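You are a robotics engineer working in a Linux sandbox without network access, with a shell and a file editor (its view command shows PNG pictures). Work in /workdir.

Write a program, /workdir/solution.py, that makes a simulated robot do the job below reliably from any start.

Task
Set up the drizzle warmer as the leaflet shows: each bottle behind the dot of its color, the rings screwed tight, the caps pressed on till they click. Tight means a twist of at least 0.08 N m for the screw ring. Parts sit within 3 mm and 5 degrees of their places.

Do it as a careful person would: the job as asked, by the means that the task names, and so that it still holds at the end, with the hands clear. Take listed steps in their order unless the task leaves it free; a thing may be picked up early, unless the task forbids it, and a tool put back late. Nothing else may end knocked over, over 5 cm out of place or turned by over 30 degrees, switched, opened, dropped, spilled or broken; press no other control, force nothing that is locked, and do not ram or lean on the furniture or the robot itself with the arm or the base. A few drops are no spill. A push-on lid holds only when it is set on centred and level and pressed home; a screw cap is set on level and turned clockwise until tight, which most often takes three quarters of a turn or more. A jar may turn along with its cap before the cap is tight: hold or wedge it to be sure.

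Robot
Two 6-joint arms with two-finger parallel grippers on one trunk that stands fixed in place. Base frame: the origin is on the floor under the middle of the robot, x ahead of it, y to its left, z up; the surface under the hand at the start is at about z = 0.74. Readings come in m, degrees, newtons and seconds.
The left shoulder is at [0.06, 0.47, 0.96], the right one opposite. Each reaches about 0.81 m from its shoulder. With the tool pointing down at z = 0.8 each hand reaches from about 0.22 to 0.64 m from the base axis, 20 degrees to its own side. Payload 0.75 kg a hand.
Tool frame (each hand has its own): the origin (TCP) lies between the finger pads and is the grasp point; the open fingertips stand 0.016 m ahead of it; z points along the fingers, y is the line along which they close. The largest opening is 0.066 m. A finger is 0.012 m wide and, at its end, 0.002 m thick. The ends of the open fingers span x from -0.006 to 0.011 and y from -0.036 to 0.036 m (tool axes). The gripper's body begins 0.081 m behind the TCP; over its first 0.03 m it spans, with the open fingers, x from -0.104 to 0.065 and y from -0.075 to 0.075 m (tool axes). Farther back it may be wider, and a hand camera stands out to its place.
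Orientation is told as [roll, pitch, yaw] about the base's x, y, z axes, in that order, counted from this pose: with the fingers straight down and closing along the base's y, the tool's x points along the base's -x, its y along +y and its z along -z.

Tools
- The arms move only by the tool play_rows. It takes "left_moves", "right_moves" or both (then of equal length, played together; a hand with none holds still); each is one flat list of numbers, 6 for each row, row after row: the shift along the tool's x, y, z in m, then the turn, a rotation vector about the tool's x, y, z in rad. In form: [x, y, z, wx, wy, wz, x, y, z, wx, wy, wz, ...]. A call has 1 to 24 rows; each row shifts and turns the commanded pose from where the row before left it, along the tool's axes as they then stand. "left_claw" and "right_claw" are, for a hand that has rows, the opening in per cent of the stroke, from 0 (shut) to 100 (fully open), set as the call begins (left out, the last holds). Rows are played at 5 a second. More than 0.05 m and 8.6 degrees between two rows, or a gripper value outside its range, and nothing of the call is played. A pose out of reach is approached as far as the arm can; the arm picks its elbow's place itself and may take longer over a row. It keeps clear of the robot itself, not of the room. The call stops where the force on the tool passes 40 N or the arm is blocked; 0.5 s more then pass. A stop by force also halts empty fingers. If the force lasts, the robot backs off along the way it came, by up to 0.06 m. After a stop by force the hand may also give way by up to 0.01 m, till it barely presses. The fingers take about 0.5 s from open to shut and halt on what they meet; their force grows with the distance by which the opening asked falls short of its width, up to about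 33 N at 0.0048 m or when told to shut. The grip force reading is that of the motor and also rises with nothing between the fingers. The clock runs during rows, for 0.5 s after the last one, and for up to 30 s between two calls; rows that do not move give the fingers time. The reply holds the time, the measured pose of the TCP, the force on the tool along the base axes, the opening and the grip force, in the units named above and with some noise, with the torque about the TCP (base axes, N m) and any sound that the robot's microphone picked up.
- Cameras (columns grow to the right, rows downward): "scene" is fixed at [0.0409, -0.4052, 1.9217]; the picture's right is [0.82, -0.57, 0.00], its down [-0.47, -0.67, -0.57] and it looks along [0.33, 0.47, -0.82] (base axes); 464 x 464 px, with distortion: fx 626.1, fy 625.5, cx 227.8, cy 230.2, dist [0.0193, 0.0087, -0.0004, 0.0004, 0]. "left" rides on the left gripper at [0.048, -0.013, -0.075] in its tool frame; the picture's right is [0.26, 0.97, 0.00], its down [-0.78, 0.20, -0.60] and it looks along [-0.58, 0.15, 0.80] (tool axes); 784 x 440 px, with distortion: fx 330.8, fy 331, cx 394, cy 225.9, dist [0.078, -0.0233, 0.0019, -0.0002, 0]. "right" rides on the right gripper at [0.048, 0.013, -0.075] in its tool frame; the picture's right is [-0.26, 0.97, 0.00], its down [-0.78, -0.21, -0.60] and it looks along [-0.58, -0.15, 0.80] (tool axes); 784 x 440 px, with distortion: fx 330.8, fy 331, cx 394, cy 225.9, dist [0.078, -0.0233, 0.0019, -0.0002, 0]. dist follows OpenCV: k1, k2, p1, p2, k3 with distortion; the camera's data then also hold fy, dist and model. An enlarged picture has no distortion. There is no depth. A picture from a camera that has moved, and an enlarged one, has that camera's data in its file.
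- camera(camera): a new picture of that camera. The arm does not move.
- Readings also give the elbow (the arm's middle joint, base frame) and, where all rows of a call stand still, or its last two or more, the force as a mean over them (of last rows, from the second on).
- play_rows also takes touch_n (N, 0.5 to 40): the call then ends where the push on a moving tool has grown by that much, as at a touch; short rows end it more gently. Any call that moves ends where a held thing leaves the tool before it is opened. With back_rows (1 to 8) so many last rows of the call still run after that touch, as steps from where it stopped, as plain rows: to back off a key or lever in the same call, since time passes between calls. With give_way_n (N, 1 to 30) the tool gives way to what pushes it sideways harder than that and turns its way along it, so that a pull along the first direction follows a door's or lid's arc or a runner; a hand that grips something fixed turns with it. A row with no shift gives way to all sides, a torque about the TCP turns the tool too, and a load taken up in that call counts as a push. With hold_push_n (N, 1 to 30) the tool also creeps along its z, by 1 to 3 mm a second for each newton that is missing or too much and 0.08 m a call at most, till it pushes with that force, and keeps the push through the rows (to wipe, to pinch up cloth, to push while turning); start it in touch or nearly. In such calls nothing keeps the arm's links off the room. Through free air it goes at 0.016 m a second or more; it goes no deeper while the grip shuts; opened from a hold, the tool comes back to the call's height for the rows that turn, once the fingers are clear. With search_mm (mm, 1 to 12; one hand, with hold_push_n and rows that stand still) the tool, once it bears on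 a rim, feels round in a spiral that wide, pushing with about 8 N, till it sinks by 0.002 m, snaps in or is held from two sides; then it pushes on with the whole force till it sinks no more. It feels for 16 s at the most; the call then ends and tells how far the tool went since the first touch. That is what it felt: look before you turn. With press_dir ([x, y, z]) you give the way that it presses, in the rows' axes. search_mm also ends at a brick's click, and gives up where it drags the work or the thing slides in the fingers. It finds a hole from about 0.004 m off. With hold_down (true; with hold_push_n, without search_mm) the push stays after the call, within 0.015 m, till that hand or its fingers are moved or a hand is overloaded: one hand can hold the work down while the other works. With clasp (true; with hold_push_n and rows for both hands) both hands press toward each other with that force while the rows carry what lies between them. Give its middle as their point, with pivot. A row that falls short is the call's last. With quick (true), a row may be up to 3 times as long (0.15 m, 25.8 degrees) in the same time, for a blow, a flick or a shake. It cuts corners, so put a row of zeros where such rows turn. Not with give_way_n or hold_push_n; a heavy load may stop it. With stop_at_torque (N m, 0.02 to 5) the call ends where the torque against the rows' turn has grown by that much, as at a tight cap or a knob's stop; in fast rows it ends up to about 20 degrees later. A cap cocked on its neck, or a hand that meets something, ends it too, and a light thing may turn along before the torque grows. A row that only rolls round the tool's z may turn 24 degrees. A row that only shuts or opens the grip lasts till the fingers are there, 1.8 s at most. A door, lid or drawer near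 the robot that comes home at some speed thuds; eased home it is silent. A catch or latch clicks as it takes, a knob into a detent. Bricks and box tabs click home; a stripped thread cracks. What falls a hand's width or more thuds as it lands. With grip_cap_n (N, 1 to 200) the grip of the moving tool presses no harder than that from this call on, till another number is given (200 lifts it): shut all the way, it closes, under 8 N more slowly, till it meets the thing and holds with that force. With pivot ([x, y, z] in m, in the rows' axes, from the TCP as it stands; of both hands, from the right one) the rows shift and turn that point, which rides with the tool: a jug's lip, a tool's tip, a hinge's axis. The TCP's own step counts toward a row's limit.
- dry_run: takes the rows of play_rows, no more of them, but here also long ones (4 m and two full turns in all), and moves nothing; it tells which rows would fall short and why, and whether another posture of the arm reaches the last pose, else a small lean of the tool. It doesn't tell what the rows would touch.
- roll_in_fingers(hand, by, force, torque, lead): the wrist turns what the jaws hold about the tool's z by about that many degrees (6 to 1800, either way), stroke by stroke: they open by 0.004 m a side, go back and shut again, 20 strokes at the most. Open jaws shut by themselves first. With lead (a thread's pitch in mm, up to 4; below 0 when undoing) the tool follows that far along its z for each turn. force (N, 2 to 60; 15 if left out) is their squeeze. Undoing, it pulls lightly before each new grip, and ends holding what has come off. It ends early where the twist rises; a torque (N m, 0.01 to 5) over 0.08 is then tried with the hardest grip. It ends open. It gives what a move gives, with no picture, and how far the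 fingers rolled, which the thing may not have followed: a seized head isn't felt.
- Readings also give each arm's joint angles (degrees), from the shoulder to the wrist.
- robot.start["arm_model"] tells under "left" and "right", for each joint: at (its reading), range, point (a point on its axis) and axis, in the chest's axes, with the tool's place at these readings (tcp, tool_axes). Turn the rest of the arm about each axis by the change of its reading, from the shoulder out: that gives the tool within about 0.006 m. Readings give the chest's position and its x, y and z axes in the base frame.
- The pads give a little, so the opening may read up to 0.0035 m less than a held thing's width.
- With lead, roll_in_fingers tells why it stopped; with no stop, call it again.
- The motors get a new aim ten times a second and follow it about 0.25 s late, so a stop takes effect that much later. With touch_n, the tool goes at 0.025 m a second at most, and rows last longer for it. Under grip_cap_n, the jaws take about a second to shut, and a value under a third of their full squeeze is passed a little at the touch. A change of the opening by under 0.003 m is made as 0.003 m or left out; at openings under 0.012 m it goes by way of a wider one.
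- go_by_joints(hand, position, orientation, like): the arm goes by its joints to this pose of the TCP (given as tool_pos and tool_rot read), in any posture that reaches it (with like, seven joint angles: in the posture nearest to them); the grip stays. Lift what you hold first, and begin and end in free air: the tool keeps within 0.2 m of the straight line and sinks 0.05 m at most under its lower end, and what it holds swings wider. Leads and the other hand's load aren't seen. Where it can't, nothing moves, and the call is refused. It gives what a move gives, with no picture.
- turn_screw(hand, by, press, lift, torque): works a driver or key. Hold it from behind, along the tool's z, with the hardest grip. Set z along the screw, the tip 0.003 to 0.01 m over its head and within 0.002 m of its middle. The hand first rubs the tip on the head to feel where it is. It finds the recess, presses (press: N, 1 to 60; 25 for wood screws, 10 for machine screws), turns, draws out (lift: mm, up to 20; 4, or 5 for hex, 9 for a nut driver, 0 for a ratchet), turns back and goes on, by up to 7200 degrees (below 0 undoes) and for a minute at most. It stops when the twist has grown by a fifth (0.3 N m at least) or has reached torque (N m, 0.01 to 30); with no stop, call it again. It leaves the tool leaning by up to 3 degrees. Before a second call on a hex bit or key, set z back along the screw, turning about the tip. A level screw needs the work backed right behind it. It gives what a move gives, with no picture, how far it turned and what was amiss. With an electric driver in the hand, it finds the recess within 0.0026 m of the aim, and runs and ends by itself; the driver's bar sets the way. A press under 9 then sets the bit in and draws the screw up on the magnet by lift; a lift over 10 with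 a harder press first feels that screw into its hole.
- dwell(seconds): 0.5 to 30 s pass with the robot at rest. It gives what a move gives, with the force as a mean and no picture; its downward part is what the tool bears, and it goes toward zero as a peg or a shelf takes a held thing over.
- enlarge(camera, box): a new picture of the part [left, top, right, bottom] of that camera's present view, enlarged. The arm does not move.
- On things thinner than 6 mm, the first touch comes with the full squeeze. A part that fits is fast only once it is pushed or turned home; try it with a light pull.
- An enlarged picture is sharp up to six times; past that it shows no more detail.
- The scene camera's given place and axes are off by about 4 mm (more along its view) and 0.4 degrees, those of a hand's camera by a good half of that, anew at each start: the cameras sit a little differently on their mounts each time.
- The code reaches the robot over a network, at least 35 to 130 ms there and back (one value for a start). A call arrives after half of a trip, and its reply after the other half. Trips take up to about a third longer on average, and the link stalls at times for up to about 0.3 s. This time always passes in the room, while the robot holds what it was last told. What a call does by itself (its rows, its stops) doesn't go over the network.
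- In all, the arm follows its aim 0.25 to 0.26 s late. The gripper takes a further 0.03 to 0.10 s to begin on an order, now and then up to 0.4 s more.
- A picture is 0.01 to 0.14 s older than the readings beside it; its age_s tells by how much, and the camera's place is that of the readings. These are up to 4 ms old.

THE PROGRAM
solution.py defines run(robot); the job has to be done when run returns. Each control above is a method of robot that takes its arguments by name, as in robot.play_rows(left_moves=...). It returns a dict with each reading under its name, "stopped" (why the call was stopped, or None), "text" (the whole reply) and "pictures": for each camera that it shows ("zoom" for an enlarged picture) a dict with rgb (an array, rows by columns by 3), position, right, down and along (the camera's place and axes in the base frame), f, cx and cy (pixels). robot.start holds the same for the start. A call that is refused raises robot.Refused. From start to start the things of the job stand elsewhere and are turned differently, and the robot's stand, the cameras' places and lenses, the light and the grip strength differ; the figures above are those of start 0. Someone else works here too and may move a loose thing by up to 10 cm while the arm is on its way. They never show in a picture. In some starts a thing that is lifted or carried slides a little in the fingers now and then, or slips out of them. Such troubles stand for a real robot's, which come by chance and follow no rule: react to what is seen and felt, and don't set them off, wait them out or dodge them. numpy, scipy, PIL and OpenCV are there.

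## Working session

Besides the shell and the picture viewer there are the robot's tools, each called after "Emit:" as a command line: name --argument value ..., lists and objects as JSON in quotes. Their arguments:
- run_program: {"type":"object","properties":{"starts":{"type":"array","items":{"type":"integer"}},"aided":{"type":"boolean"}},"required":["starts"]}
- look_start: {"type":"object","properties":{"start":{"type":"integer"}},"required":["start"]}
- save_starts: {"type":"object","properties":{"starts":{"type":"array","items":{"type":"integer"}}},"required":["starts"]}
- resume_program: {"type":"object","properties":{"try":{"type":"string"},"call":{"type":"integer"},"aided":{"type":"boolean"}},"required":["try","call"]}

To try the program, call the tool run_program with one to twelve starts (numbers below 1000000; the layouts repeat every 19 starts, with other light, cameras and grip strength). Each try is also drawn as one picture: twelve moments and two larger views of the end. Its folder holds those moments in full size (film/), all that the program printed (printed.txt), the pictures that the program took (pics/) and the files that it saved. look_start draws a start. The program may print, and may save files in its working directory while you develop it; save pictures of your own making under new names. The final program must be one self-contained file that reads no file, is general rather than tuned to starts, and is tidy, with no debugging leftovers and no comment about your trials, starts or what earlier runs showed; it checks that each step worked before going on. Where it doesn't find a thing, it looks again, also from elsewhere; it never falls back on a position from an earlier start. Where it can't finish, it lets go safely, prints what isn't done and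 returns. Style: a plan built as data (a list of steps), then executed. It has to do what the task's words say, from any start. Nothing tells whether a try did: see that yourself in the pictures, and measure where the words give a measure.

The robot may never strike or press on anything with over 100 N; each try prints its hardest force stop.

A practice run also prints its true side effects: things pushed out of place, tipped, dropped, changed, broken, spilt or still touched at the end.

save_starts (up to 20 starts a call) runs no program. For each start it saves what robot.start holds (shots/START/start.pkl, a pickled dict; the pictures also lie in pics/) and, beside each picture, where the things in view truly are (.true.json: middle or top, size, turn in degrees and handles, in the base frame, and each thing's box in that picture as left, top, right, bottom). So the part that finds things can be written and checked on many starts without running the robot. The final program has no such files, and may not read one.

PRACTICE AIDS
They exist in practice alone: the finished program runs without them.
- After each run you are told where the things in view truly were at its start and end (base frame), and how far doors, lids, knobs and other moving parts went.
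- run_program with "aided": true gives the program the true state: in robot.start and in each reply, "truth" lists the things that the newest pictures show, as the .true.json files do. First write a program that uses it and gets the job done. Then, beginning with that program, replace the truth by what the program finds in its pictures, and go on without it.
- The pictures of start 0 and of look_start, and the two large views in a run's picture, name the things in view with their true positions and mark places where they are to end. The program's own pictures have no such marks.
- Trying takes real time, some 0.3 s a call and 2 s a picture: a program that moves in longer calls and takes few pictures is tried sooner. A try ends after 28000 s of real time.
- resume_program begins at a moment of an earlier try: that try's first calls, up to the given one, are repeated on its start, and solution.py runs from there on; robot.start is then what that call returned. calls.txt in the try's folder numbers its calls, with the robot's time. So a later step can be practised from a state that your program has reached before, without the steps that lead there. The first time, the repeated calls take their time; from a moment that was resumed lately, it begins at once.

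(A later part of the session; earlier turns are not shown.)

```bash
cd /workdir && cat src/60_world.py src/65_handling.py
```

```text
# ---------------------------------------------------------------------------------------------
# The work place: what is where, and moving about in it
# ---------------------------------------------------------------------------------------------

# Tool poses (x, y, z; yaw, tilt, lean in degrees) that show the whole table and exercise all joints.
SURVEY = {
    "left": [(0.26, 0.12, 1.08, -90, -20, 20), (0.30, 0.26, 1.00, -30, -20, 0), (0.26, 0.26, 1.04, 0, -10, -10),
             (0.30, 0.44, 1.00, -10, -10, -20), (0.44, 0.34, 1.04, 10, -20, 0), (0.48, 0.08, 1.08, 70, -10, -20),
             (0.48, 0.32, 1.04, 90, -20, -20), (0.50, 0.46, 1.04, 100, -10, 10), (0.32, 0.54, 1.00, 10, -10, 10),
             (0.56, 0.57, 1.08, -90, -20, 0), (0.60, 0.38, 1.05, -120, -20, 0), (0.56, 0.20, 1.08, -150, -20, 20),
             (0.48, 0.18, 1.08, -150, -20, 0), (0.26, 0.57, 1.00, -90, -10, 0)],
    "right": [(0.54, -0.30, 1.06, 110, 10, 0), (0.48, -0.24, 1.04, 140, -10, 10), (0.48, -0.12, 1.04, 160, -20, 0),
              (0.38, -0.22, 1.08, 100, -10, -10), (0.26, -0.20, 1.00, 80, 0, 0), (0.36, -0.08, 1.00, 40, 0, -15),
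              (0.26, 0.02, 1.00, 0, -10, 10), (0.44, -0.06, 1.08, -50, -20, 20)]}
PARKING = np.array([0.22, 0, 0.1])
CLUTTER_HEIGHT = 48
WALL_GAP = 0.03
SEEN = 0.62


def colour_at(views, point, radius):
    """Median log colour of a level disc, relative to the table's tint."""
    disc = point + lattice(*[(-0.6, -0.2, 0.2, 0.6)] * 2, [0]) * radius / MM
    colours = [np.median(view.colours_at(disc), axis=0) - view.arm.table_tint for view in best_views(views, point, 4)]
    return np.median(colours, axis=0) if colours else np.zeros(3)


class World:
    def __init__(self, robot):
        self.arms = [Arm(robot, side) for side in SURVEY]
        self.things, self.wall = [], np.inf
        self.clutter, self.table = np.zeros(AREA.shape, np.uint16), np.ones(AREA.shape, bool)

    def all(self, name):
        return [thing for thing in self.things if thing.kind.name == name]

    def under(self, thing):
        """The parts of the bottle on which a thing sits, if it does."""
        return [other for other in self.things if other.placed and other.kind.shape.radius < 0.1
                and norm((other.middle - thing.middle)[:2]) < 15 * MM]

    def terrain(self, without=(), arm=None, more=()):
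        """What is in the way; for an arm, that includes the other one unless it is parked."""
        heights = self.clutter.copy()
        for other in self.arms:
            if arm not in (None, other) and not other.parked:
                points, pads = arm_points(other, other.here[None], other.opening)
                for point, pad, row, column in zip(points[0], pads + 0.025, *AREA.cells(points[0])):
                    cv2.circle(heights, (int(column), int(row)), int(pad / AREA.cell), 1000, -1)
        held = [other.load.thing for other in self.arms if other.load]
        return Terrain(heights, [thing for thing in (*self.things, *more) if thing not in (*without, *held)], self.wall)

    # -- moving about

    def way(self, arm, goal):
        """Tool poses that lead up, across and down to a goal, no higher than need be."""
        terrain, start = self.terrain(arm=arm), arm.here
        for detour, height in itertools.product((0, 0.12, 0.2), np.arange(min(start[2, 3], goal[2, 3]), 1.15, 0.02)):
            up, over = (shifted(pose, Z * max(height - pose[2, 3], 0)) for pose in (start, goal))
            aside = [shifted(pose, -Y * max(pose[1, 3] + detour - self.wall, 0)) for pose in (up, over)]
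            stops = [arm.within_reach(pose) for pose in (up, *aside, over)]
            postures = np.array([arm.readings_for(pose) for pose in stops])
            sweep = np.vstack([np.linspace(a, b, int(abs(b - a).max() / (4 * DEG)) + (4 if norm(b - a) else 1))
                               for a, b in zip(postures, postures[1:])])
            if terrain.passable(arm, np.array([arm.tool_pose(q, arm.errors) for q in sweep])):
                return stops
        raise Setback(f"the {arm.side} arm finds no free way")

    def travel(self, arm, goal):
        for other in self.arms:
            if other is not arm and not other.load:
                self.park(other)
        self.carry_on(arm, goal)

    def carry_on(self, arm, goal):
        goal = arm.within_reach(goal)
        up, *across = self.way(arm, goal)
        arm.parked = False
        if up[2, 3] > arm.here[2, 3] + 4 * MM:
            arm.move(up)
        for last, stop in zip([up] + across, across):
            if norm(difference(stop, last)) > 1e-6 and not arm.go(arm.readings_for(stop)):
                raise Setback(f"the {arm.side} arm was stopped on its way: {arm.reply['stopped']}")
        if goal[2, 3] < across[-1][2, 3] - 4 * MM:
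            arm.move(goal)

    def park(self, arm):
        if not arm.parked:
            if arm.here[2, 3] < 1.0:
                arm.move(arm.within_reach(shifted(arm.here, Z * (1.0 - arm.here[2, 3]))))
            parking = hand_pose(arm.shoulder + PARKING, 0)
            if arm.here[1, 3] > self.wall - 0.15:
                arm.go(arm.readings_for(arm.within_reach(shifted(arm.here, Y * (self.wall - 0.15 - arm.here[1, 3])))))
            arm.go(arm.readings_for(parking))
            arm.parked = True

    # -- taking stock

    def photograph(self):
        views = []
        for arm in self.arms[::-1]:
            self.park(arm)
        for arm in self.arms:
            arm.grip(STROKE)
            arm.parked = False
            for x, y, z, yaw, tilt, lean in SURVEY[arm.side]:
                arm.jump(arm.joints(frame((x, y, z), turn(Z * yaw * DEG) @ turn(X * lean * DEG) @ turn(-Y * tilt * DEG) @ DOWN)))
                views.append(arm.look())
            self.park(arm)
        return views

    def take_stock(self, views):
        """Calibrates the arms on the views and finds the kit in them."""
        for arm in self.arms:
            arm.finger_sights = []
            arm.sight_fingers([view for view in views if view.arm is arm][:8])
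        for gate, slack in ((8 * DEG, 20), (0.5 * DEG, 2)):
            points, sightings = feature_tracks(views, gate)
            adjust_bundle(self.arms, views, points, sightings, slack=slack)
        for arm in self.arms:
            arm.table_tint = table_tint([view for view in views if view.arm is arm])
        self.things = []
        self.find_kinds(Search(views, AREA), ("warmer", "cover", "liner", "stand", "bottle", "ring"))
        marked = [thing for thing in self.things if len(thing.kind.marks) and thing.support > thing.kind.sure]
        marks, mark_sightings = landmark_tracks(marked, views)
        everything, heights = np.vstack([points, marks]), [TABLE + m[2] for thing in marked for m in thing.kind.marks]
        misses = adjust_bundle(self.arms, views, everything,
                               np.vstack([sightings, mark_sightings + [0, len(points), 0, 0, 0]]), heights, slack=3)
        for thing in self.things:
            thing.pose[2, 3] = TABLE
            thing.pose = Fit(thing.kind.shape, thing.pose, best_views(views, thing.middle, 6), on_table(thing, 3)).pose
        self.find_kinds(self.search_table(views), ("cap", "thermometer", "nozzle"))
        firm = np.bincount(sightings[:, 1].astype(int), misses[:len(sightings)] > 1.5) == 0
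        self.map_clutter(views, everything[:len(points)][firm])

    def find_kinds(self, search, names):
        for kind in (KINDS[name] for name in names):
            self.things += search.find(kind, self.things, kind.count, kind.rests[:2 if kind.name == "cap" else 1])

    def search_table(self, views):
        """A search of the whole table that leaves out bulky things which are no part of the kit."""
        search = Search(views, AREA)
        taken = np.any([AREA.under(thing, 12 * MM) for thing in self.things], axis=0)
        search.rule_out(AREA.grown(AREA.grown((search.bare < 0.3) & ~taken, -28 * MM), 36 * MM))
        return search

    def map_clutter(self, views, points):
        """Finds the table's edges and whatever else stands on it; tall things are taken as slopes."""
        bare, seen = bare_map(views, AREA, self.things)
        clear = AREA.grown(AREA.grown((bare > 0.8) & (seen > 0.1), -15 * MM), 15 * MM)
        rows, columns = (np.nonzero(clear.mean(axis) > 0.12)[0] for axis in (1, 0))
        self.table = np.zeros(AREA.shape, bool)
        self.table[:rows.max(), columns.min():] = True
        self.wall = AREA.floor[rows.max(), 0, 1] + WALL_GAP
        foreign = (bare < 0.3) & (seen > 0.1) & AREA.grown(self.table, -8 * MM)
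        blobs, count = ndimage.label(AREA.grown(AREA.grown(foreign, -12 * MM), 14 * MM))
        self.clutter = (ndimage.binary_fill_holes(blobs) * CLUTTER_HEIGHT).astype(np.uint16)
        high = points[points[:, 2] > TABLE + 0.025]
        for label in range(1, count + 1):
            own = high[blobs[AREA.cells(high)] == label]
            if len(own) > 15 and np.percentile(own[:, 2], 80) > TABLE + CLUTTER_HEIGHT * MM:
                weights = np.ones(len(own))
                for _ in range(8):
                    plane = np.linalg.lstsq(np.c_[own[:, :2], np.ones(len(own))] * weights[:, None], own[:, 2] * weights)[0]
                    weights = 1 / np.hypot(own[:, :2] @ plane[:2] + plane[2] - own[:, 2], 5 * MM)
                cells = AREA.grown(blobs == label, 6 * MM)
                self.clutter[cells] = np.clip((AREA.floor[cells][:, :2] @ plane[:2] + plane[2] - TABLE) / MM + 12, 12, 290)

    def match_colours(self, views):
        """Gives every bottle the slot behind the dot that is most like the dot on its top."""
        bottles, warmer = self.all("bottle"), self.all("warmer")[0]
        dots = np.array([colour_at(views, apply(warmer.pose, np.array([x, DOT_Y, 50]) * MM), DOT_RADIUS * MM) for x in SLOT_X])
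        tops = np.array([colour_at(views, apply(bottle.pose, Z * BOTTLE.height), 4 * MM) for bottle in bottles])
        gaps = np.linalg.norm((tops - tops.mean(0))[:, None] - (dots - dots.mean(0)), axis=2)
        for bottle, slot in zip(bottles, min(itertools.permutations(range(4)), key=lambda p: gaps[range(4), p].sum())):
            bottle.slot = slot

    # -- looking closer

    def examine(self, point, radius, count=3, arms=None):
        """Views of the surroundings of a point, from directions as different as can be reached."""
        best = None
        for arm in arms or [arm for arm in self.arms if not arm.load]:
            terrain = self.terrain(arm=arm if arms else None)
            turns = np.array([hand_pose(np.zeros(3), yaw * DEG, tilt * DEG)
                              for yaw in range(0, 360, 15) for tilt in (-18, -3, 12, 27)] * 3)
            spans = np.repeat([0.14 + radius, 0.2 + radius, 0.28 + radius], len(turns) // 3)
            cameras = turns @ arm.mount
            rays = cameras[:, :3, 2]
            poses = turns.copy()
            poses[:, :3, 3] = point - rays * spans[:, None] - cameras[:, :3, 3]
            costs = strain(arm, poses) + 12 * spans + 4 * np.maximum(0.7 + rays[:, 2], 0)
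            fine = np.isfinite(costs)
            if fine.any():
                sight = point - rays[fine, None] * np.linspace(0.045, 0.2, 20)[:, None]
                costs[fine] += np.where(terrain.room(arm, poses[fine], STROKE) > 13 * MM, 0, np.inf)
                costs[fine] += 4 * (terrain.gaps(sight).min(1) < 5 * MM)
            chosen, total = [], 0.0
            for _ in range(count):
                apart = np.arccos(np.clip((rays @ rays[chosen].T).max(1, initial=0), -1, 1))
                worth = 6 * np.minimum(apart, 1) - costs
                chosen.append(worth.argmax())
                total += worth.max()
            if np.isfinite(total) and (best is None or total > best[0]):
                best = (total, arm, sorted(poses[chosen], key=lambda pose: arm.joints(pose)[5]))
        if best is None:
            raise Setback("no camera can be brought near enough")
        _, arm, poses = best
        views = []
        for pose in poses:
            self.travel(arm, pose)
            if arm.opening < STROKE - 3 * MM:
                arm.grip(STROKE)
            views.append(arm.look(point, radius))
        return views

    def inspect(self, thing, point):
        """Looks for a thing close round a point; notes its pose and returns True if it is there."""
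        shape = thing.kind.shape
        radius = max(shape.radius, shape.height / 2) + 18 * MM
        views = self.examine(np.r_[point[:2], TABLE + shape.height / 3], radius, 4)
        grid = Grid(point - radius, point + radius, AREA.cell if radius > 0.05 else 0.7 * MM)
        found = Search(views, grid).find(thing.kind, self.others(thing), 1)
        if not found or found[0].support < SEEN * thing.kind.sure + 0.05:
            return False
        self.relocate(thing, found[0].pose)
        thing.support = 1.0
        return True

    def others(self, thing):
        return [other for other in self.things if other is not thing and not other.lost
                and not (other.placed and thing.kind.name == "warmer")]

    def relocate(self, thing, pose):
        """Notes a thing's new pose; what is set up in the warmer goes along with it."""
        if thing.kind.name == "warmer":
            for other in self.things:
                if other.placed:
                    other.pose = pose @ inverse(thing.pose) @ other.pose
        thing.pose, thing.lost = pose, False

    def find_again(self, thing):
        """Looks for a thing where it was, then round about, then all over the table."""
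        last, kind = thing.middle, thing.kind
        thing.lost = True
        if self.inspect(thing, last):
            return
        reach = 0.12 + max(kind.shape.radius, kind.shape.height / 2)
        for wide in (False, True):
            if wide:
                search = self.search_table(self.photograph())
            else:
                views = self.examine(np.r_[last[:2], TABLE], 0.13, 5)
                search = Search(views, Grid(last - reach, last + reach, AREA.cell))
            for guess in search.find(kind, self.others(thing), 3):
                if guess.support > SEEN * kind.sure and self.inspect(thing, guess.middle):
                    return
        raise Setback(f"a {kind.name} is nowhere to be seen")

    def free_spots(self, thing, count=16):
        """Places with room to set a thing down, those that both arms reach well first."""
        need = max(thing.kind.shape.radius, thing.kind.shape.height / 2 * (thing.kind.name == "thermometer")) + 18 * MM
        spots = AREA.floor[AREA.grown(self.table, -need)][::7]
        room = ~AREA.grown(self.terrain([thing]).layers[..., 0] > 0, need)
        spots = spots[room[AREA.cells(spots)]]
        middle = np.c_[np.full(len(spots), 0.34), np.clip(spots[:, 1], -0.02, 0.06)]
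        chosen = []
        spots = spots[np.argsort(np.linalg.norm((spots[:, :2] - middle) * [1, 0.6], axis=1))]
        while len(spots) and len(chosen) < count:
            chosen.append(spots[0])
            spots = spots[np.linalg.norm(spots - spots[0], axis=1) > 0.06]
        return chosen

    def stations(self, thing, any_way=False):
        """Choices for every place and way in which a thing may be set down in between."""
        kind, terrain = thing.kind, self.terrain([thing])
        standing = [rest for rest in kind.rests if rest[2, 2] > 0.9]
        lying = [rest for rest in kind.rests if abs(rest[2, 2]) < 0.9 and (any_way or thing.pose[2, 2] < 0.9)]
        yaws = np.arange(0, 2 * np.pi, 30 * DEG)
        upright_yaws = yaws[:6] if kind.shape.radius > 0.1 else yaws[:1]
        rests = [flat(0, 0, 0, yaw) @ rest for some, turns in ((standing, upright_yaws), (lying, yaws))
                 for rest in some for yaw in turns]
        return [Choices(self.arms, kind, shifted(rest, spot), terrain, 0.04)
                for spot in self.free_spots(thing) for rest in rests]

    def best_move(self, things, seat, rise, bearers=()):
        """The cheapest first move that brings one of some like things toward a seat."""
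        kind = things[0].kind
        finish = Choices(self.arms, kind, seat, self.terrain([*things, *bearers]), rise)
        starts = [Choices(self.arms, kind, thing.pose, self.terrain([thing, *self.under(thing)]), 0.05) for thing in things]
        moves = [route(self.arms, thing, start, finish) for thing, start in zip(things, starts)]
        least = 3 * finish.cost.min() + HOP_COST
        if min(move.cost for move in moves) > least:
            easiest = int(np.argmin([start.cost.min() + 3 * lean_of(thing.pose) for thing, start in zip(things, starts)]))
            moves.append(route(self.arms, things[easiest], starts[easiest], finish, self.stations(things[easiest])))
        return min(moves, key=lambda move: move.cost)

    def clearing_move(self, thing, later):
        """The move that brings a thing to the front, if the things `later` would get in the way of it."""
        now = Choices(self.arms, thing.kind, thing.pose, self.terrain([thing]), 0.05)
        then = Choices(self.arms, thing.kind, thing.pose, self.terrain([thing, *self.all("bottle")], more=later), 0.05)
        if then.cost.min() > now.cost.min() + HOP_COST / 2:
            stations = self.stations(thing)
            return route(self.arms, thing, now, min(stations, key=lambda s: s.cost[0].min()), stations, False)


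# ---------------------------------------------------------------------------------------------
# Taking parts up and setting them down
# ---------------------------------------------------------------------------------------------

MOST_HOPS = 6


class Load:
    """A part between an arm's fingers; `hold` is its pose in the tool's frame."""

    def __init__(self, thing, hold, opening):
        self.thing, self.hold, self.opening = thing, hold, opening

    @property
    def points(self):
        surface = self.thing.kind.shape.surface
        return apply(self.hold, surface[::len(surface) // 150 + 1])

    def tool_for(self, pose):
        return pose @ inverse(self.hold)

    def follow(self, arm):
        self.thing.pose = arm.here @ self.hold
        if arm.opening < 0.3 * self.opening or "left the tool" in (arm.reply["stopped"] or ""):
            arm.load, self.thing.lost = None, True
            raise Setback(f"the {self.thing.kind.name} slipped out of the fingers")


def clearing_height(thing, tool):
    """How far the tool has to rise for its fingertips to be well above a thing."""
    return max(thing.points[:, 2].max() + 10 * MM - apply(tool, FINGERTIP)[2], 18 * MM)


def take(world, move):
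    """Goes to a part, looks whether it is still there, and picks it up."""
    arm, thing, hold, kind = move.arm, move.thing, move.hold, move.thing.kind
    rise = clearing_height(thing, thing.pose @ hold.tool)
    arm.grip(opening_for(hold.grip.width))
    world.travel(arm, shifted(thing.pose @ hold.tool, Z * (rise + 18 * MM)))
    views = [arm.look(thing.points, 8 * MM)]
    fit = Fit(kind.shape, thing.pose, views, on_table(thing, 2.5), solids_round(thing, world.others(thing)))
    if fit.support < SEEN * kind.sure:
        thing.lost = True
        raise Setback(f"the {kind.name} is not where it was")
    thing.pose = fit.pose
    if righted(thing, views) is not fit.pose:
        thing.lost = True
        raise Setback(f"the {kind.name} seems to lie the other way round")
    grasp = thing.pose @ hold.tool
    top = shifted(grasp, Z * rise)
    arm.settle(shifted(top, -Z * 6 * MM), shifted(top, Z * 8 * MM), FINGERTIP, 1.2 * MM)
    arm.settle(grasp, top, FINGERTIP, 1.8 * MM, afresh=False)
    if arm.miss(grasp, FINGERTIP)[2] < -1.5 * MM:
        arm.lower(grasp, FINGERTIP)
    arrived = norm(arm.miss(grasp, FINGERTIP)) < 3.5 * MM
    if arrived:
        arm.grip(0, rows=4)
    if not -4.5 * MM < arm.opening - hold.grip.width < 2 * MM:
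        thing.lost = True
        arm.shunned.append(grasp)
        raise Setback(f"the fingers did not {'close on' if arrived else 'get down beside'} the {kind.name}")
    offset = arm.miss(grasp, FINGERTIP) @ arm.here[:3, :3] * [1, 0, 1]
    arm.load = Load(thing, shifted(inverse(move.final.tool), offset), arm.opening)
    arm.lift(20 * MM)


def check_hold(arm, view=None):
    """Finds out how the part sits between the fingers; it may have slid."""
    load, shape = arm.load, arm.load.thing.kind.shape
    pose, view = load.thing.pose, view or arm.look(load.thing.points, 6 * MM)
    lever = pose[:3, 3] - apply(arm.here, FINGERTIP - 4 * MM * Z)
    spin = min(0.1 / shape.radius, 3)
    fits = []
    for slide in (1, 4):
        fits.append(Fit(shape, pose, [view], freedoms((slide, 0.3, slide), (0.3 * spin, slide * spin, 0.3 * spin),
                                                     arm.here[:3, :3], lever)))
        if fits[0].support > load.thing.kind.sure:
            break
    fit = fits[-1] if fits[-1].support > fits[0].support + 0.05 else fits[0]
    if fit.support < SEEN * load.thing.kind.sure:
        raise Setback(f"the {load.thing.kind.name} cannot be made out between the fingers")
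    load.hold, load.thing.pose = inverse(arm.here) @ fit.pose, fit.pose


def let_go(arm):
    thing, opening = arm.load.thing, arm.load.opening
    arm.rest()
    arm.load = None
    arm.grip(opening_for(opening + 2 * MM), rows=2)
    arm.lift(clearing_height(thing, arm.here) + 18 * MM)


def set_down(world, arm, target, station):
    """Puts the held part on the table."""
    load = arm.load
    world.travel(arm, shifted(load.tool_for(target), Z * 25 * MM))
    try:
        check_hold(arm)
    except Setback:
        target = shifted(target, Z * 2 * MM)
    else:
        target = shifted(target, Z * (TABLE - apply(target, load.thing.kind.shape.surface)[:, 2].min()))
    goal = load.tool_for(target)
    top = shifted(goal, Z * 16 * MM)
    arm.settle(shifted(goal, Z * 4 * MM), top, FINGERTIP, 1.5 * MM)
    arm.drop(shifted(goal, -Z * MM), top)
    let_go(arm)
    load.thing.pose = station


def bring(world, things, seat, rise, bearers=()):
    """Gets one of some like parts into a hand that can put it on a seat; returns that arm."""
    for _ in range(MOST_HOPS):
        for thing in things:
            if thing.lost:
                world.find_again(thing)
        move = world.best_move(things, seat, rise, bearers)
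        if not np.isfinite(move.cost):
            raise Setback(f"no way is open to bring a {move.thing.kind.name} to its place")
        take(world, move)
        if move.station is None:
            return move.arm
        set_down(world, move.arm, move.target, move.station)
        things = [move.thing]
    raise Setback(f"the {things[0].kind.name} does not come to lie as it should")


def free_hands(world):
    """After a setback: sets down whatever is held and draws both hands back."""
    for arm in world.arms:
        if not arm.load and not arm.parked:
            arm.rest()
            arm.grip(opening_for(arm.opening), rows=2)
            arm.lift(40 * MM)
    for arm in world.arms:
        if arm.load:
            arm.lift(50 * MM)
            thing, hold = arm.load.thing, arm.load.hold
            likest = np.argmax(np.einsum("nij,ji->n", thing.kind.tools[:, :3, :3], hold[:3, :3])
                               - abs(thing.kind.widths - arm.opening) / (10 * MM))
            choice = world.arms.index(arm), (thing.kind.families == likest).any(1).argmax()
            station = min(world.stations(thing, True), key=lambda s: s.cost[choice] + lean_of(s.pose))
            final = thing.kind.holds[station.hold[choice]]
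            arm.load.hold = hold @ flat(0, 0, 0, thing.kind.holds[likest].facing - final.facing)
            set_down(world, arm, station.pose, station.pose)
```

```bash
cd /workdir && cat src/70_job.py | head -c 29000
```

```text
# ---------------------------------------------------------------------------------------------
# The steps of the job
# ---------------------------------------------------------------------------------------------

# Heights of the parts' feet: on the warmer, above the table; on a bottle, above the bottle's foot.
WARMER_TOP, LINER_SEAT, COVER_SEAT, BOTTLE_SEAT, PROBE_SEAT = np.array([50, 16, 53.5, 20, 16]) * MM
NOZZLE_SEAT, RING_START, RING_SEAT, CAP_SEAT = np.array([102, 98.8, 93, 126.7]) * MM
LINER_TOP, NECK_TOP, NOZZLE_TOP = LINER_SEAT + 46 * MM, BOTTLE.height, NOZZLE_SEAT + NOZZLE.height
NECK, SPOUT = Shape(*BOTTLE.lofts[1:]), Shape(*NOZZLE.lofts[1:])
MOUTH = Shape(Loft([(20, 8), (50, 8)], at=PROBE_HOLE), WARMER.lofts[2])
TRIES = 5
# Where to aim, in mm along and across the hand, when an insertion has missed.
FEELING_ROUND = np.array([(0, 0), (0, 0), (1.2, 0), (-1.2, 0), (0, 1.2)]) * MM
# How far a long part is pushed into its first corner (mm, along and across), try by try.
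CORNER_PUSHES = [(1.2, 2), (2.2, 2.5), (1.2, 2), (0.4, 3), (3, 2)]
RING_GRIP, SNUG, TIGHT = 17, 0.066, 0.11
SWING_STEP, SLOW_STEP, BOTTLE_PLAY = np.array([5, 3, 7]) * DEG
LOOSE_TURNING, FULL_TURNING, MOST_TURNING = np.array([850, 1150, 2000]) * DEG


def raised(pose, height):
    return pose @ frame(Z * height)


def hover(world, arm, pose):
    """Holds the part above a pose, so that the camera sees past it to what lies there."""
    tool = arm.load.tool_for(pose)
    step = -tool[:3, :3] @ [18 * MM, 0, 30 * MM]
    world.travel(arm, shifted(tool, np.r_[step[:2], max(step[2], 28 * MM)]))


def tip_in(arm, rim, half, tilts, way, push, deep, end):
    """Brings a boxy part into (way 1) or over (way -1) a rim: one corner first, then the rest.

    `rim` is the part's pose with its foot level with the rim; the other arguments are in mm and degrees.
    """
    load, sides = arm.load, np.sign((arm.shoulder - rim[:3, 3]) @ rim[:3, :2])
    corner = np.r_[sides * half, 0] * MM
    pitch, roll = rim[:3, 1] * sides[0] * tilts[0] * DEG, -rim[:3, 0] * sides[1] * tilts[1] * DEG

    def tool(spin, toward_corner, height):
        step = np.r_[sides * way * toward_corner, height] * MM
        return load.tool_for(shifted(swung(rim, apply(rim, corner), spin), rim[:3, :3] @ step))

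    top = tool(pitch + roll, -3, 16)
    arm.settle(tool(pitch + roll, -3, 3), top, apply(load.hold, corner), MM)
    arm.drop(tool(pitch + roll, -3, -deep), top)
    arm.through([tool(spin, np.array(push), -deep) for spin in (pitch + roll, roll, np.zeros(3))])
    arm.through([tool(np.zeros(3), 0, -end)], 4 * MM)


def set_on(arm, pose, deep, attempt):
    """Lowers a round part onto a pose and `deep` beyond it."""
    forward = -unit(arm.here[:3, 0] * [1, 1, 0])
    goal = shifted(arm.load.tool_for(pose), FEELING_ROUND[attempt] @ [forward, np.cross(Z, forward)])
    top = shifted(goal, Z * 14 * MM)
    arm.settle(shifted(goal, Z * 3 * MM), top, arm.load.hold[:3, 3])
    arm.drop(shifted(goal, -Z * deep), top)


def press_home(arm, goal):
    """Presses straight down, harder and harder; returns whether a click was heard."""
    for _ in range(13):
        miss = difference(goal, arm.here)
        free = arm.play([nudged(arm.aim, np.r_[0.7 * miss[:2], -3 * MM, 0.5 * miss[3:]])])
        clicked = any("heard" in line and ("snap" in line or "click" in line) for line in arm.reply["text"].splitlines())
        if clicked or not free:
            break
    return clicked


def sunk(turned):
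    """How far a ring has gone down its thread after being turned that far."""
    return np.minimum(turned / FULL_TURNING, 1) * (RING_START - RING_SEAT)


def short_of(arm, seat):
    """How far the held part is above its seat."""
    return arm.load.thing.pose[2, 3] - seat[2, 3]


def seated(arm, seat, slack=2.5 * MM):
    """Whether the held part has come down to its seat without giving way between the fingers."""
    if short_of(arm, seat) < slack:
        with contextlib.suppress(Setback):
            check_hold(arm)
    thing = arm.load.thing
    return short_of(arm, seat) < slack and lean_of(thing.pose) < min(3 * MM / thing.kind.shape.radius, 6 * DEG)


def check_seat(thing, fit):
    """Counts a part as loose again unless the fit shows it upright on its seat."""
    thing.lost = fit.support < SEEN * thing.kind.sure
    if thing.lost or abs(fit.pose[2, 3] - thing.pose[2, 3]) > 2.5 * MM or lean_of(fit.pose) > 5 * DEG:
        thing.pose, thing.placed = fit.pose, False
        raise Setback(f"the {thing.kind.name} does not sit as it should")


class Job:
    def __init__(self, robot):
        self.world = World(robot)
        self.stacks = [{} for _ in SLOT_X]
        self.turned = [0.0 for _ in SLOT_X]

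    def one(self, name):
        thing = self.world.all(name)[0]
        if thing.lost:
            self.world.find_again(thing)
        return thing

    def loose(self, name):
        return [thing for thing in self.world.all(name) if not thing.placed]

    def solids(self, but=()):
        """What may hide some of the warmer and its contents."""
        held = [arm.load.thing for arm in self.world.arms if arm.load]
        return [thing.solid for thing in self.world.things
                if (thing.placed and thing.kind.name != "liner" or thing in held) and thing not in but]

    def finish(self, arm, seat, slot=None):
        """Lets go of a part that has reached its seat."""
        thing = arm.load.thing
        let_go(arm)
        thing.pose, thing.placed = seat, True
        if slot is not None:
            self.stacks[slot][thing.kind.name] = thing
        return thing

    # -- looking

    def survey(self):
        world = self.world
        views = world.photograph()
        world.take_stock(views)
        for kind in KINDS.values():
            world.things += [Thing(kind, flat(0.4, 0.2, TABLE), 0) for _ in range(kind.count - len(world.all(kind.name)))]
        world.things = [thing for thing in world.things if len(thing.kind.holds) or thing.kind.name == "warmer"
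                        or thing.support > thing.kind.sure]
        for thing in sorted(world.things, key=lambda thing: -thing.support):
            if thing.support < thing.kind.sure or thing.kind.name == "cap" and lean_of(thing.pose) > 45 * DEG:
                world.find_again(thing)
        world.match_colours(views)

    def sight_warmer(self, views):
        warmer = self.one("warmer")
        fit = Fit(WARMER, warmer.pose, views, on_table(warmer, 1.5), self.solids())
        if fit.support < SEEN * warmer.kind.sure:
            warmer.lost = True
            raise Setback("the warmer is not where it was")
        self.world.relocate(warmer, fit.pose)
        return fit.pose

    def sight_cover(self, views):
        cover = self.one("cover")
        fit = Fit(COVER, cover.pose, views, freedoms((1.5, 1.5, 0.3), (0, 0, 0.5)), self.solids([cover]))
        if fit.support < SEEN * cover.kind.sure:
            self.one("warmer").lost = True
            raise Setback("the cover is not where it was")
        cover.pose = fit.pose

    def sight_top(self, slot, view):
        """Finds the top of a bottle, or of the nozzle on it, and returns the bottle's pose."""
        stack = self.stacks[slot]
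        own = stack.get("nozzle", stack["bottle"])
        shape = SPOUT if "ring" in stack else NOZZLE if "nozzle" in stack else NECK
        fit = Fit(shape, own.pose, [view], freedoms((1.5, 1.5, 0.2)), self.solids([own, stack["bottle"]]))
        if fit.support < SEEN * own.kind.sure:
            self.one("warmer").lost = True
            raise Setback(f"the top of bottle {slot + 1} is not where it was")
        step = (fit.pose - own.pose)[:3, 3] * [1, 1, 0]
        for thing in stack.values():
            thing.pose = shifted(thing.pose, step)
        return stack["bottle"].pose

    def aim_at_top(self, arm, slot, level):
        """Looks at the held part and the bottle's top in one picture; returns the bottle's pose."""
        over = raised(self.stacks[slot]["bottle"].pose, level)
        hover(self.world, arm, over)
        view = arm.look(np.vstack([arm.load.thing.points, over[:3, 3] - Z * 15 * MM]), 16 * MM)
        check_hold(arm, view)
        return self.sight_top(slot, view)

    def look_over(self, slot):
        """Looks at a bottle from three sides; returns the fit of every part of its stack, and its yaw."""
        world, stack = self.world, self.stacks[slot]
        bottle, solids = stack["bottle"], self.solids(stack.values()) + [self.one("warmer").solid]
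        views = world.examine(apply(bottle.pose, Z * (RING_SEAT + 8 * MM)), 0.04, 3, world.arms[:1])
        fits = {}
        for name, thing in stack.items():
            freedom = freedoms((1.5, 1.5, 1), (0.5, 0.5, 4)) if thing is bottle else freedoms((1.5, 1.5, 3), (2, 2, 0))
            others = solids + [other.solid for other in stack.values() if other is not thing]
            fits[name] = Fit(thing.kind.shape, thing.pose, views, freedom, others)
            if thing is bottle:
                singles = [Fit(BOTTLE, fits[name].pose, [view], freedoms((0.6, 0.6, 0.6), (0, 0, 3)), others) for view in views]
        yaws = [wrap(yaw_of(fit.pose) - yaw_of(self.one("cover").pose), np.pi / 2) for fit in (fits["bottle"], *singles)]
        return fits, float(np.median(yaws))

    # -- liner, cover and bottles

    def aim_at_warmer(self, arm, level):
        """Looks at the held part and the warmer from beside it, then brings the part over it."""
        tool = arm.load.tool_for(raised(self.one("warmer").pose, level))
        self.world.travel(arm, shifted(tool, 0.07 * unit(tool[:3, 0] * [1, 1, 0]) + [-0.11, 0, 0.08]))
        view = arm.look()
        check_hold(arm, view)
        warmer = self.sight_warmer([view])
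        self.world.travel(arm, shifted(arm.load.tool_for(raised(warmer, level)), Z * 0.035))
        return warmer

    def put_liner(self):
        world = self.world
        arm = bring(world, world.all("liner"), raised(self.one("warmer").pose, LINER_SEAT + 12 * MM), 0.04)
        for push in CORNER_PUSHES:
            warmer = self.aim_at_warmer(arm, WARMER_TOP)
            rim, seat = raised(warmer, WARMER_TOP), raised(warmer, LINER_SEAT)
            tip_in(arm, rim, (115, 25), (2.5, 10), 1, push, 5, 12)
            tips = apply(arm.load.tool_for(seat), [FINGERTIP + side * Y * STROKE / 2 for side in (1, -1)])
            early = max(TABLE + WARMER_TOP + 2 * MM - tips[:, 2].min(), 0)
            if short_of(arm, rim) < -4 * MM:
                arm.lower(arm.load.tool_for(raised(seat, early or -2 * MM)), arm.load.hold[:3, 3], 6 * MM, 8 * MM)
            if seated(arm, seat, early + 2.5 * MM):
                self.finish(arm, seat)
                return
            arm.lift(0.05)
        raise Setback("the liner does not go into the well")

    def put_cover(self):
        world = self.world
        arm = bring(world, world.all("cover"), raised(self.one("warmer").pose, COVER_SEAT), 0.03, world.all("liner"))
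        for push in CORNER_PUSHES:
            warmer = self.aim_at_warmer(arm, LINER_TOP)
            seat = raised(warmer, COVER_SEAT)
            tip_in(arm, raised(warmer, LINER_TOP), (116, 26), (2, 9), -1, push, 5, 7)
            arm.lower(arm.load.tool_for(raised(seat, -4 * MM)), arm.load.hold[:3, 3], 6 * MM, 8 * MM)
            if seated(arm, seat, 2 * MM):
                self.finish(arm, seat)
                return
            arm.lift(0.03)
        raise Setback("the cover does not go onto the liner")

    def bottle_seat(self, slot):
        return self.one("cover").pose @ flat(SLOT_X[slot] * MM, 0, BOTTLE_SEAT - COVER_SEAT)

    def clear_parts(self):
        """Brings forward the small parts that could not be reached once the bottles stand in the warmer."""
        world = self.world
        later = [Thing(KINDS[name], raised(self.bottle_seat(slot), level)) for slot in range(len(SLOT_X))
                 for name, level in (("bottle", 0), ("ring", RING_SEAT), ("cap", CAP_SEAT))]
        for name in ("nozzle", "ring", "cap", "thermometer"):
            for thing in self.loose(name):
                if thing.lost:
                    world.find_again(thing)
                move = world.clearing_move(thing, later)
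                if move and np.isfinite(move.cost):
                    take(world, move)
                    set_down(world, move.arm, move.target, move.station)

    def put_bottle(self, slot):
        world = self.world
        self.one("warmer")
        bottles = [bottle for bottle in world.all("bottle") if bottle.slot == slot]
        arm = bring(world, bottles, self.bottle_seat(slot), 0.06)
        depth = COVER_SEAT + COVER.height - BOTTLE_SEAT
        for _ in range(TRIES):
            hover(world, arm, raised(self.bottle_seat(slot), depth))
            check_hold(arm)
            self.sight_cover([arm.look()])
            seat = self.bottle_seat(slot)
            tip_in(arm, raised(seat, depth), (18, 18), (7, 7), 1, (1.5, 1.5), 4, 12)
            arm.lower(arm.load.tool_for(raised(seat, -2 * MM)), arm.load.hold[:3, 3], 6 * MM, 10 * MM)
            if short_of(arm, seat) < 2.5 * MM:
                self.finish(arm, seat, slot)
                return
            arm.lift(0.03)
        raise Setback(f"bottle {slot + 1} does not go into its hole")

    # -- nozzles, rings and caps

    def bring_to_bottle(self, name, slot, level):
        """Takes up a loose part for a bottle; one that sits badly on that bottle comes first."""
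        self.one("warmer")
        stack = self.stacks[slot]
        parts = [stack.pop(name)] if name in stack else self.loose(name)
        return bring(self.world, parts, raised(stack["bottle"].pose, level), 0.045, list(stack.values()))

    def put_nozzle(self, slot):
        arm = self.bring_to_bottle("nozzle", slot, NOZZLE_SEAT)
        for attempt in range(TRIES):
            bottle = self.aim_at_top(arm, slot, NECK_TOP)
            seat = raised(bottle, NOZZLE_SEAT)
            set_on(arm, raised(bottle, NECK_TOP), 7 * MM, attempt)
            if short_of(arm, seat) < 4 * MM:
                arm.slide(-Z * 4 * MM)
            if seated(arm, seat):
                check_seat(self.finish(arm, seat, slot), self.look_over(slot)[0]["nozzle"])
                return
            arm.lift(0.02)
        raise Setback(f"no nozzle goes onto bottle {slot + 1}")

    def put_ring(self, slot):
        stack, back = self.stacks[slot], BOTTLE_PLAY
        if "ring" not in stack:
            self.lay_ring(slot)
        for _ in range(3):
            self.screw_ring(slot, back)
            fits, yaw = self.look_over(slot)
            if fits["ring"].pose[2, 3] > stack["ring"].pose[2, 3] + 2.2 * MM:
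                raise Setback(f"the ring of bottle {slot + 1} has stuck on its way down")
            if abs(yaw) < 3.5 * DEG:
                return
            back = np.clip(back - 0.8 * yaw, 0.4 * BOTTLE_PLAY, 1.6 * BOTTLE_PLAY)
        print(f"Bottle {slot + 1} may not stand quite square in its hole.")

    def lay_ring(self, slot):
        arm = self.bring_to_bottle("ring", slot, RING_START)
        for attempt in range(TRIES):
            bottle = self.aim_at_top(arm, slot, NOZZLE_TOP)
            seat = raised(bottle, RING_START)
            set_on(arm, raised(bottle, NOZZLE_TOP), 28 * MM, attempt)
            arm.lower(arm.load.tool_for(raised(seat, -2 * MM)), arm.load.hold[:3, 3], 4 * MM, 3 * MM)
            if short_of(arm, seat) < 2.5 * MM:
                self.finish(arm, seat, slot)
                return
            arm.lift(0.045)
        raise Setback(f"no ring goes onto bottle {slot + 1}")

    def swing(self, slot):
        """Tool poses round a bottle's ring, in clockwise order, at the least pitch that leaves room to turn."""
        arm, stack = self.world.arms[0], self.stacks[slot]
        centre = apply(stack["bottle"].pose, Z * (RING_START + RING.height / 2))
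        terrain = self.world.terrain(list(stack.values()))
        yaws = heading(centre - arm.shoulder) - np.arange(-30, 31) * SWING_STEP
        options = []
        for pitch in np.arange(0, 46, PITCH_STEP) * DEG:
            poses = np.array([hand_pose(centre, yaw, pitch) for yaw in yaws])
            poses = poses @ frame(-(FINGERTIP - 4 * MM * Z) if pitch else -(FINGERTIP - 5 * MM * Z) * Z)
            runs, _ = ndimage.label(pose_costs(arm, poses, opening_for(2 * RING.radius), terrain, 0.02) < 6 + 3 * pitch)
            if runs.any():
                longest = poses[runs == np.bincount(runs[runs > 0]).argmax()]
                options.append((min(len(longest), 24) - pitch / DEG / 3, longest))
        if not options:
            raise Setback(f"the hand cannot turn round bottle {slot + 1}")
        return max(options, key=lambda option: option[0])[1]

    def reach_ring(self, slot):
        """Brings the open fingers down round a ring; returns the swing that begins there."""
        arm, stack = self.world.arms[0], self.stacks[slot]
        arm.grip(opening_for(2 * RING.radius))
        self.one("warmer")
        poses = self.swing(slot)
        self.world.travel(arm, shifted(poses[0], Z * 0.07))
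        before = stack["bottle"].pose
        step = (self.sight_top(slot, arm.look(stack["nozzle"].points, 14 * MM)) - before)[:3, 3]
        first = shifted(poses[0], step - Z * sunk(self.turned[slot]))
        arm.settle(first, shifted(first, Z * 0.02), FINGERTIP, 0.8 * MM)
        arm.rest()
        return [shifted(pose, step) for pose in poses]

    def turn_through(self, poses, step=ROW_SPIN, **options):
        """Turns the hand round a ring; returns False if the turn was cut short."""
        arm = self.world.arms[0]
        if poses[0][2, 2] < -0.999:
            arm.spin(sum(wrap(yaw_of(a) - yaw_of(b)) for a, b in zip([arm.here, *poses], poses)), step, **options)
        else:
            arm.follow([arm.readings_for(pose) for pose in poses], **options)
        return not arm.reply["stopped"]

    def turn_by(self, slot, angle, **options):
        """Turns the hand slowly about a bottle's axis."""
        arm, axis = self.world.arms[0], self.stacks[slot]["bottle"].middle
        shares = np.linspace(0, 1, int(abs(angle) / SLOW_STEP) + 2)[1:]
        return self.turn_through([swung(arm.here, axis, Z * angle * share) for share in shares], SLOW_STEP, **options)

    def hold_ring(self, slot):
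        arm = self.world.arms[0]
        arm.grip(0, RING_GRIP * np.clip(1 + (self.turned[slot] - FULL_TURNING) / (2 * np.pi), 1, 2), rows=6)
        if abs(arm.opening - 2 * RING.radius) > 4 * MM:
            raise Setback(f"the fingers did not close on the ring of bottle {slot + 1}")

    def release_ring(self):
        self.world.arms[0].grip(opening_for(2 * RING.radius), rows=2)

    def stroke(self, slot, poses, idle, proving):
        """Turns the held ring through some poses; returns False as soon as it resists."""
        arm = self.world.arms[0]
        for first in range(0, len(poses), 14):
            late = self.turned[slot] + first * SWING_STEP > LOOSE_TURNING
            free = self.turn_through(poses[first:first + 14], SLOW_STEP if late or proving else 15 * DEG,
                                     stop_at_torque=SNUG if late and not proving else TIGHT)
            if not free or arm.twist > idle + TIGHT:
                arm.rest()
                return False
        return True

    def screw_ring(self, slot, back):
        """Turns a ring until it resists two strokes running; the bottle, dragged along, is then turned back."""
        arm, stack = self.world.arms[0], self.stacks[slot]
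        poses = self.reach_ring(slot)
        self.turn_by(slot, -SWING_STEP)
        idle, resisted, most = arm.twist, False, self.turned[slot] + MOST_TURNING
        while self.turned[slot] < most:
            depths = sunk(self.turned[slot] + np.arange(len(poses)) * SWING_STEP)
            path = [shifted(pose, -Z * depth) for pose, depth in zip(poses, depths)]
            for tolerance in (0.8 * MM, 1.5 * MM):
                if norm(arm.miss(path[1], FINGERTIP)) > tolerance:
                    arm.slide(0.7 * arm.miss(path[1], FINGERTIP))
            self.hold_ring(slot)
            if not resisted:
                arm.slide(-Z * (depths[-1] - depths[0]), [1])
            free = self.stroke(slot, path[2:10] if resisted else path[2:], idle, resisted)
            reached = int(np.argmin([abs(wrap(yaw_of(pose) - yaw_of(arm.here))) for pose in poses]))
            self.release_ring()
            if resisted and not free:
                self.hold_ring(slot)
                self.turn_by(slot, back)
                self.release_ring()
                arm.lift(0.065)
                stack["ring"].pose = raised(stack["bottle"].pose, RING_SEAT)
                return
            self.turn_through([shifted(pose, -Z * depths[reached]) for pose in poses[max(reached, 2):0:-1]])
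            self.turned[slot] += max((reached - 1) * SWING_STEP, 20 * DEG)
            resisted = not free
        raise Setback(f"the ring of bottle {slot + 1} does not come tight")

    def put_cap(self, slot):
        """The click tells that a cap is on. Without one it is pushed from above, and its height is measured."""
        stack = self.stacks[slot]
        if "cap" not in stack and self.lay_cap(slot):
            return
        cap = stack["cap"]
        for pushed in (False, True):
            fit = self.look_over(slot)[0]["cap"]
            if fit.support < SEEN * cap.kind.sure:
                del stack["cap"]
                check_seat(cap, fit)
            if pushed and fit.pose[2, 3] < cap.pose[2, 3] + 1.2 * MM or self.push_cap(slot, fit.pose):
                return
        raise Setback(f"the cap of bottle {slot + 1} does not click")

    def lay_cap(self, slot):
        """Sets a cap on a nozzle and presses it down; returns whether it has clicked."""
        arm = self.bring_to_bottle("cap", slot, CAP_SEAT)
        for attempt in range(TRIES):
            bottle = self.aim_at_top(arm, slot, NOZZLE_TOP)
            seat = raised(bottle, CAP_SEAT)
            set_on(arm, raised(bottle, NOZZLE_TOP), 5 * MM, attempt)
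            if short_of(arm, raised(bottle, NOZZLE_TOP)) < -2 * MM:
                clicked = press_home(arm, arm.load.tool_for(seat))
                self.finish(arm, seat, slot)
                return clicked
            arm.lift(0.02)
        raise Setback(f"no cap goes onto bottle {slot + 1}")

    def push_cap(self, slot, pose):
        """Pushes on a cap with the shut fingers; returns whether it has clicked."""
        arm, poses = self.world.arms[0], self.swing(slot)
        goal = poses[len(poses) // 2]
        goal = shifted(goal, apply(pose, Z * CAP.height) - apply(goal, FINGERTIP))
        top = shifted(goal, Z * 15 * MM)
        self.world.travel(arm, shifted(goal, Z * 30 * MM))
        arm.grip(0, rows=3)
        arm.settle(shifted(goal, Z * 5 * MM), top, FINGERTIP, MM)
        arm.drop(goal, top)
        clicked = press_home(arm, goal)
        arm.rest()
        arm.lift(30 * MM)
        return clicked

    # -- thermometer

    def put_thermometer(self):
        world = self.world
        hole = flat(PROBE_HOLE[0] * MM, PROBE_HOLE[1] * MM, 0)
        arm = bring(world, world.all("thermometer"), raised(self.one("warmer").pose @ hole, PROBE_SEAT), 0.045)
        helper, load = next(other for other in world.arms if other is not arm), arm.load
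        for attempt in range(TRIES):
            mouth = raised(self.one("warmer").pose @ hole, WARMER_TOP)
            world.travel(arm, load.tool_for(raised(mouth, 14 * MM)))
            views = world.examine(mouth[:3, 3] + Z * 0.04, 0.06, 2, [helper])
            world.park(helper)
            lever = load.thing.pose[:3, 3] - apply(arm.here, FINGERTIP)
            fit = Fit(PROBE, load.thing.pose, views, freedoms((2, 1.5, 2), (1.5, 4, 1.5), arm.here[:3, :3], lever))
            if fit.support < SEEN * load.thing.kind.sure:
                raise Setback("the thermometer cannot be made out between the fingers")
            load.hold = inverse(arm.here) @ fit.pose
            warmer = Fit(MOUTH, self.sight_warmer(views), views, freedoms((1, 1, 0.2)), self.solids()).pose
            mouth, seat = raised(warmer @ hole, WARMER_TOP), raised(warmer @ hole, PROBE_SEAT)
            set_on(arm, mouth, 6 * MM, attempt)
            if short_of(arm, mouth) < -3.5 * MM:
                arm.lower(load.tool_for(raised(seat, -3 * MM)), load.hold[:3, 3], 6 * MM, 6 * MM)
                if seated(arm, seat):
                    probe = self.finish(arm, seat)
                    views = world.examine(probe.middle + Z * 0.02, 0.04)
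                    check_seat(probe, Fit(PROBE, seat, views, freedoms((1, 1, 3), (2, 2, 0)), self.solids([probe])))
                    return
            arm.lift(mouth[2, 3] + 0.015 - load.thing.pose[2, 3])
        raise Setback("the thermometer does not go into its hole")
```

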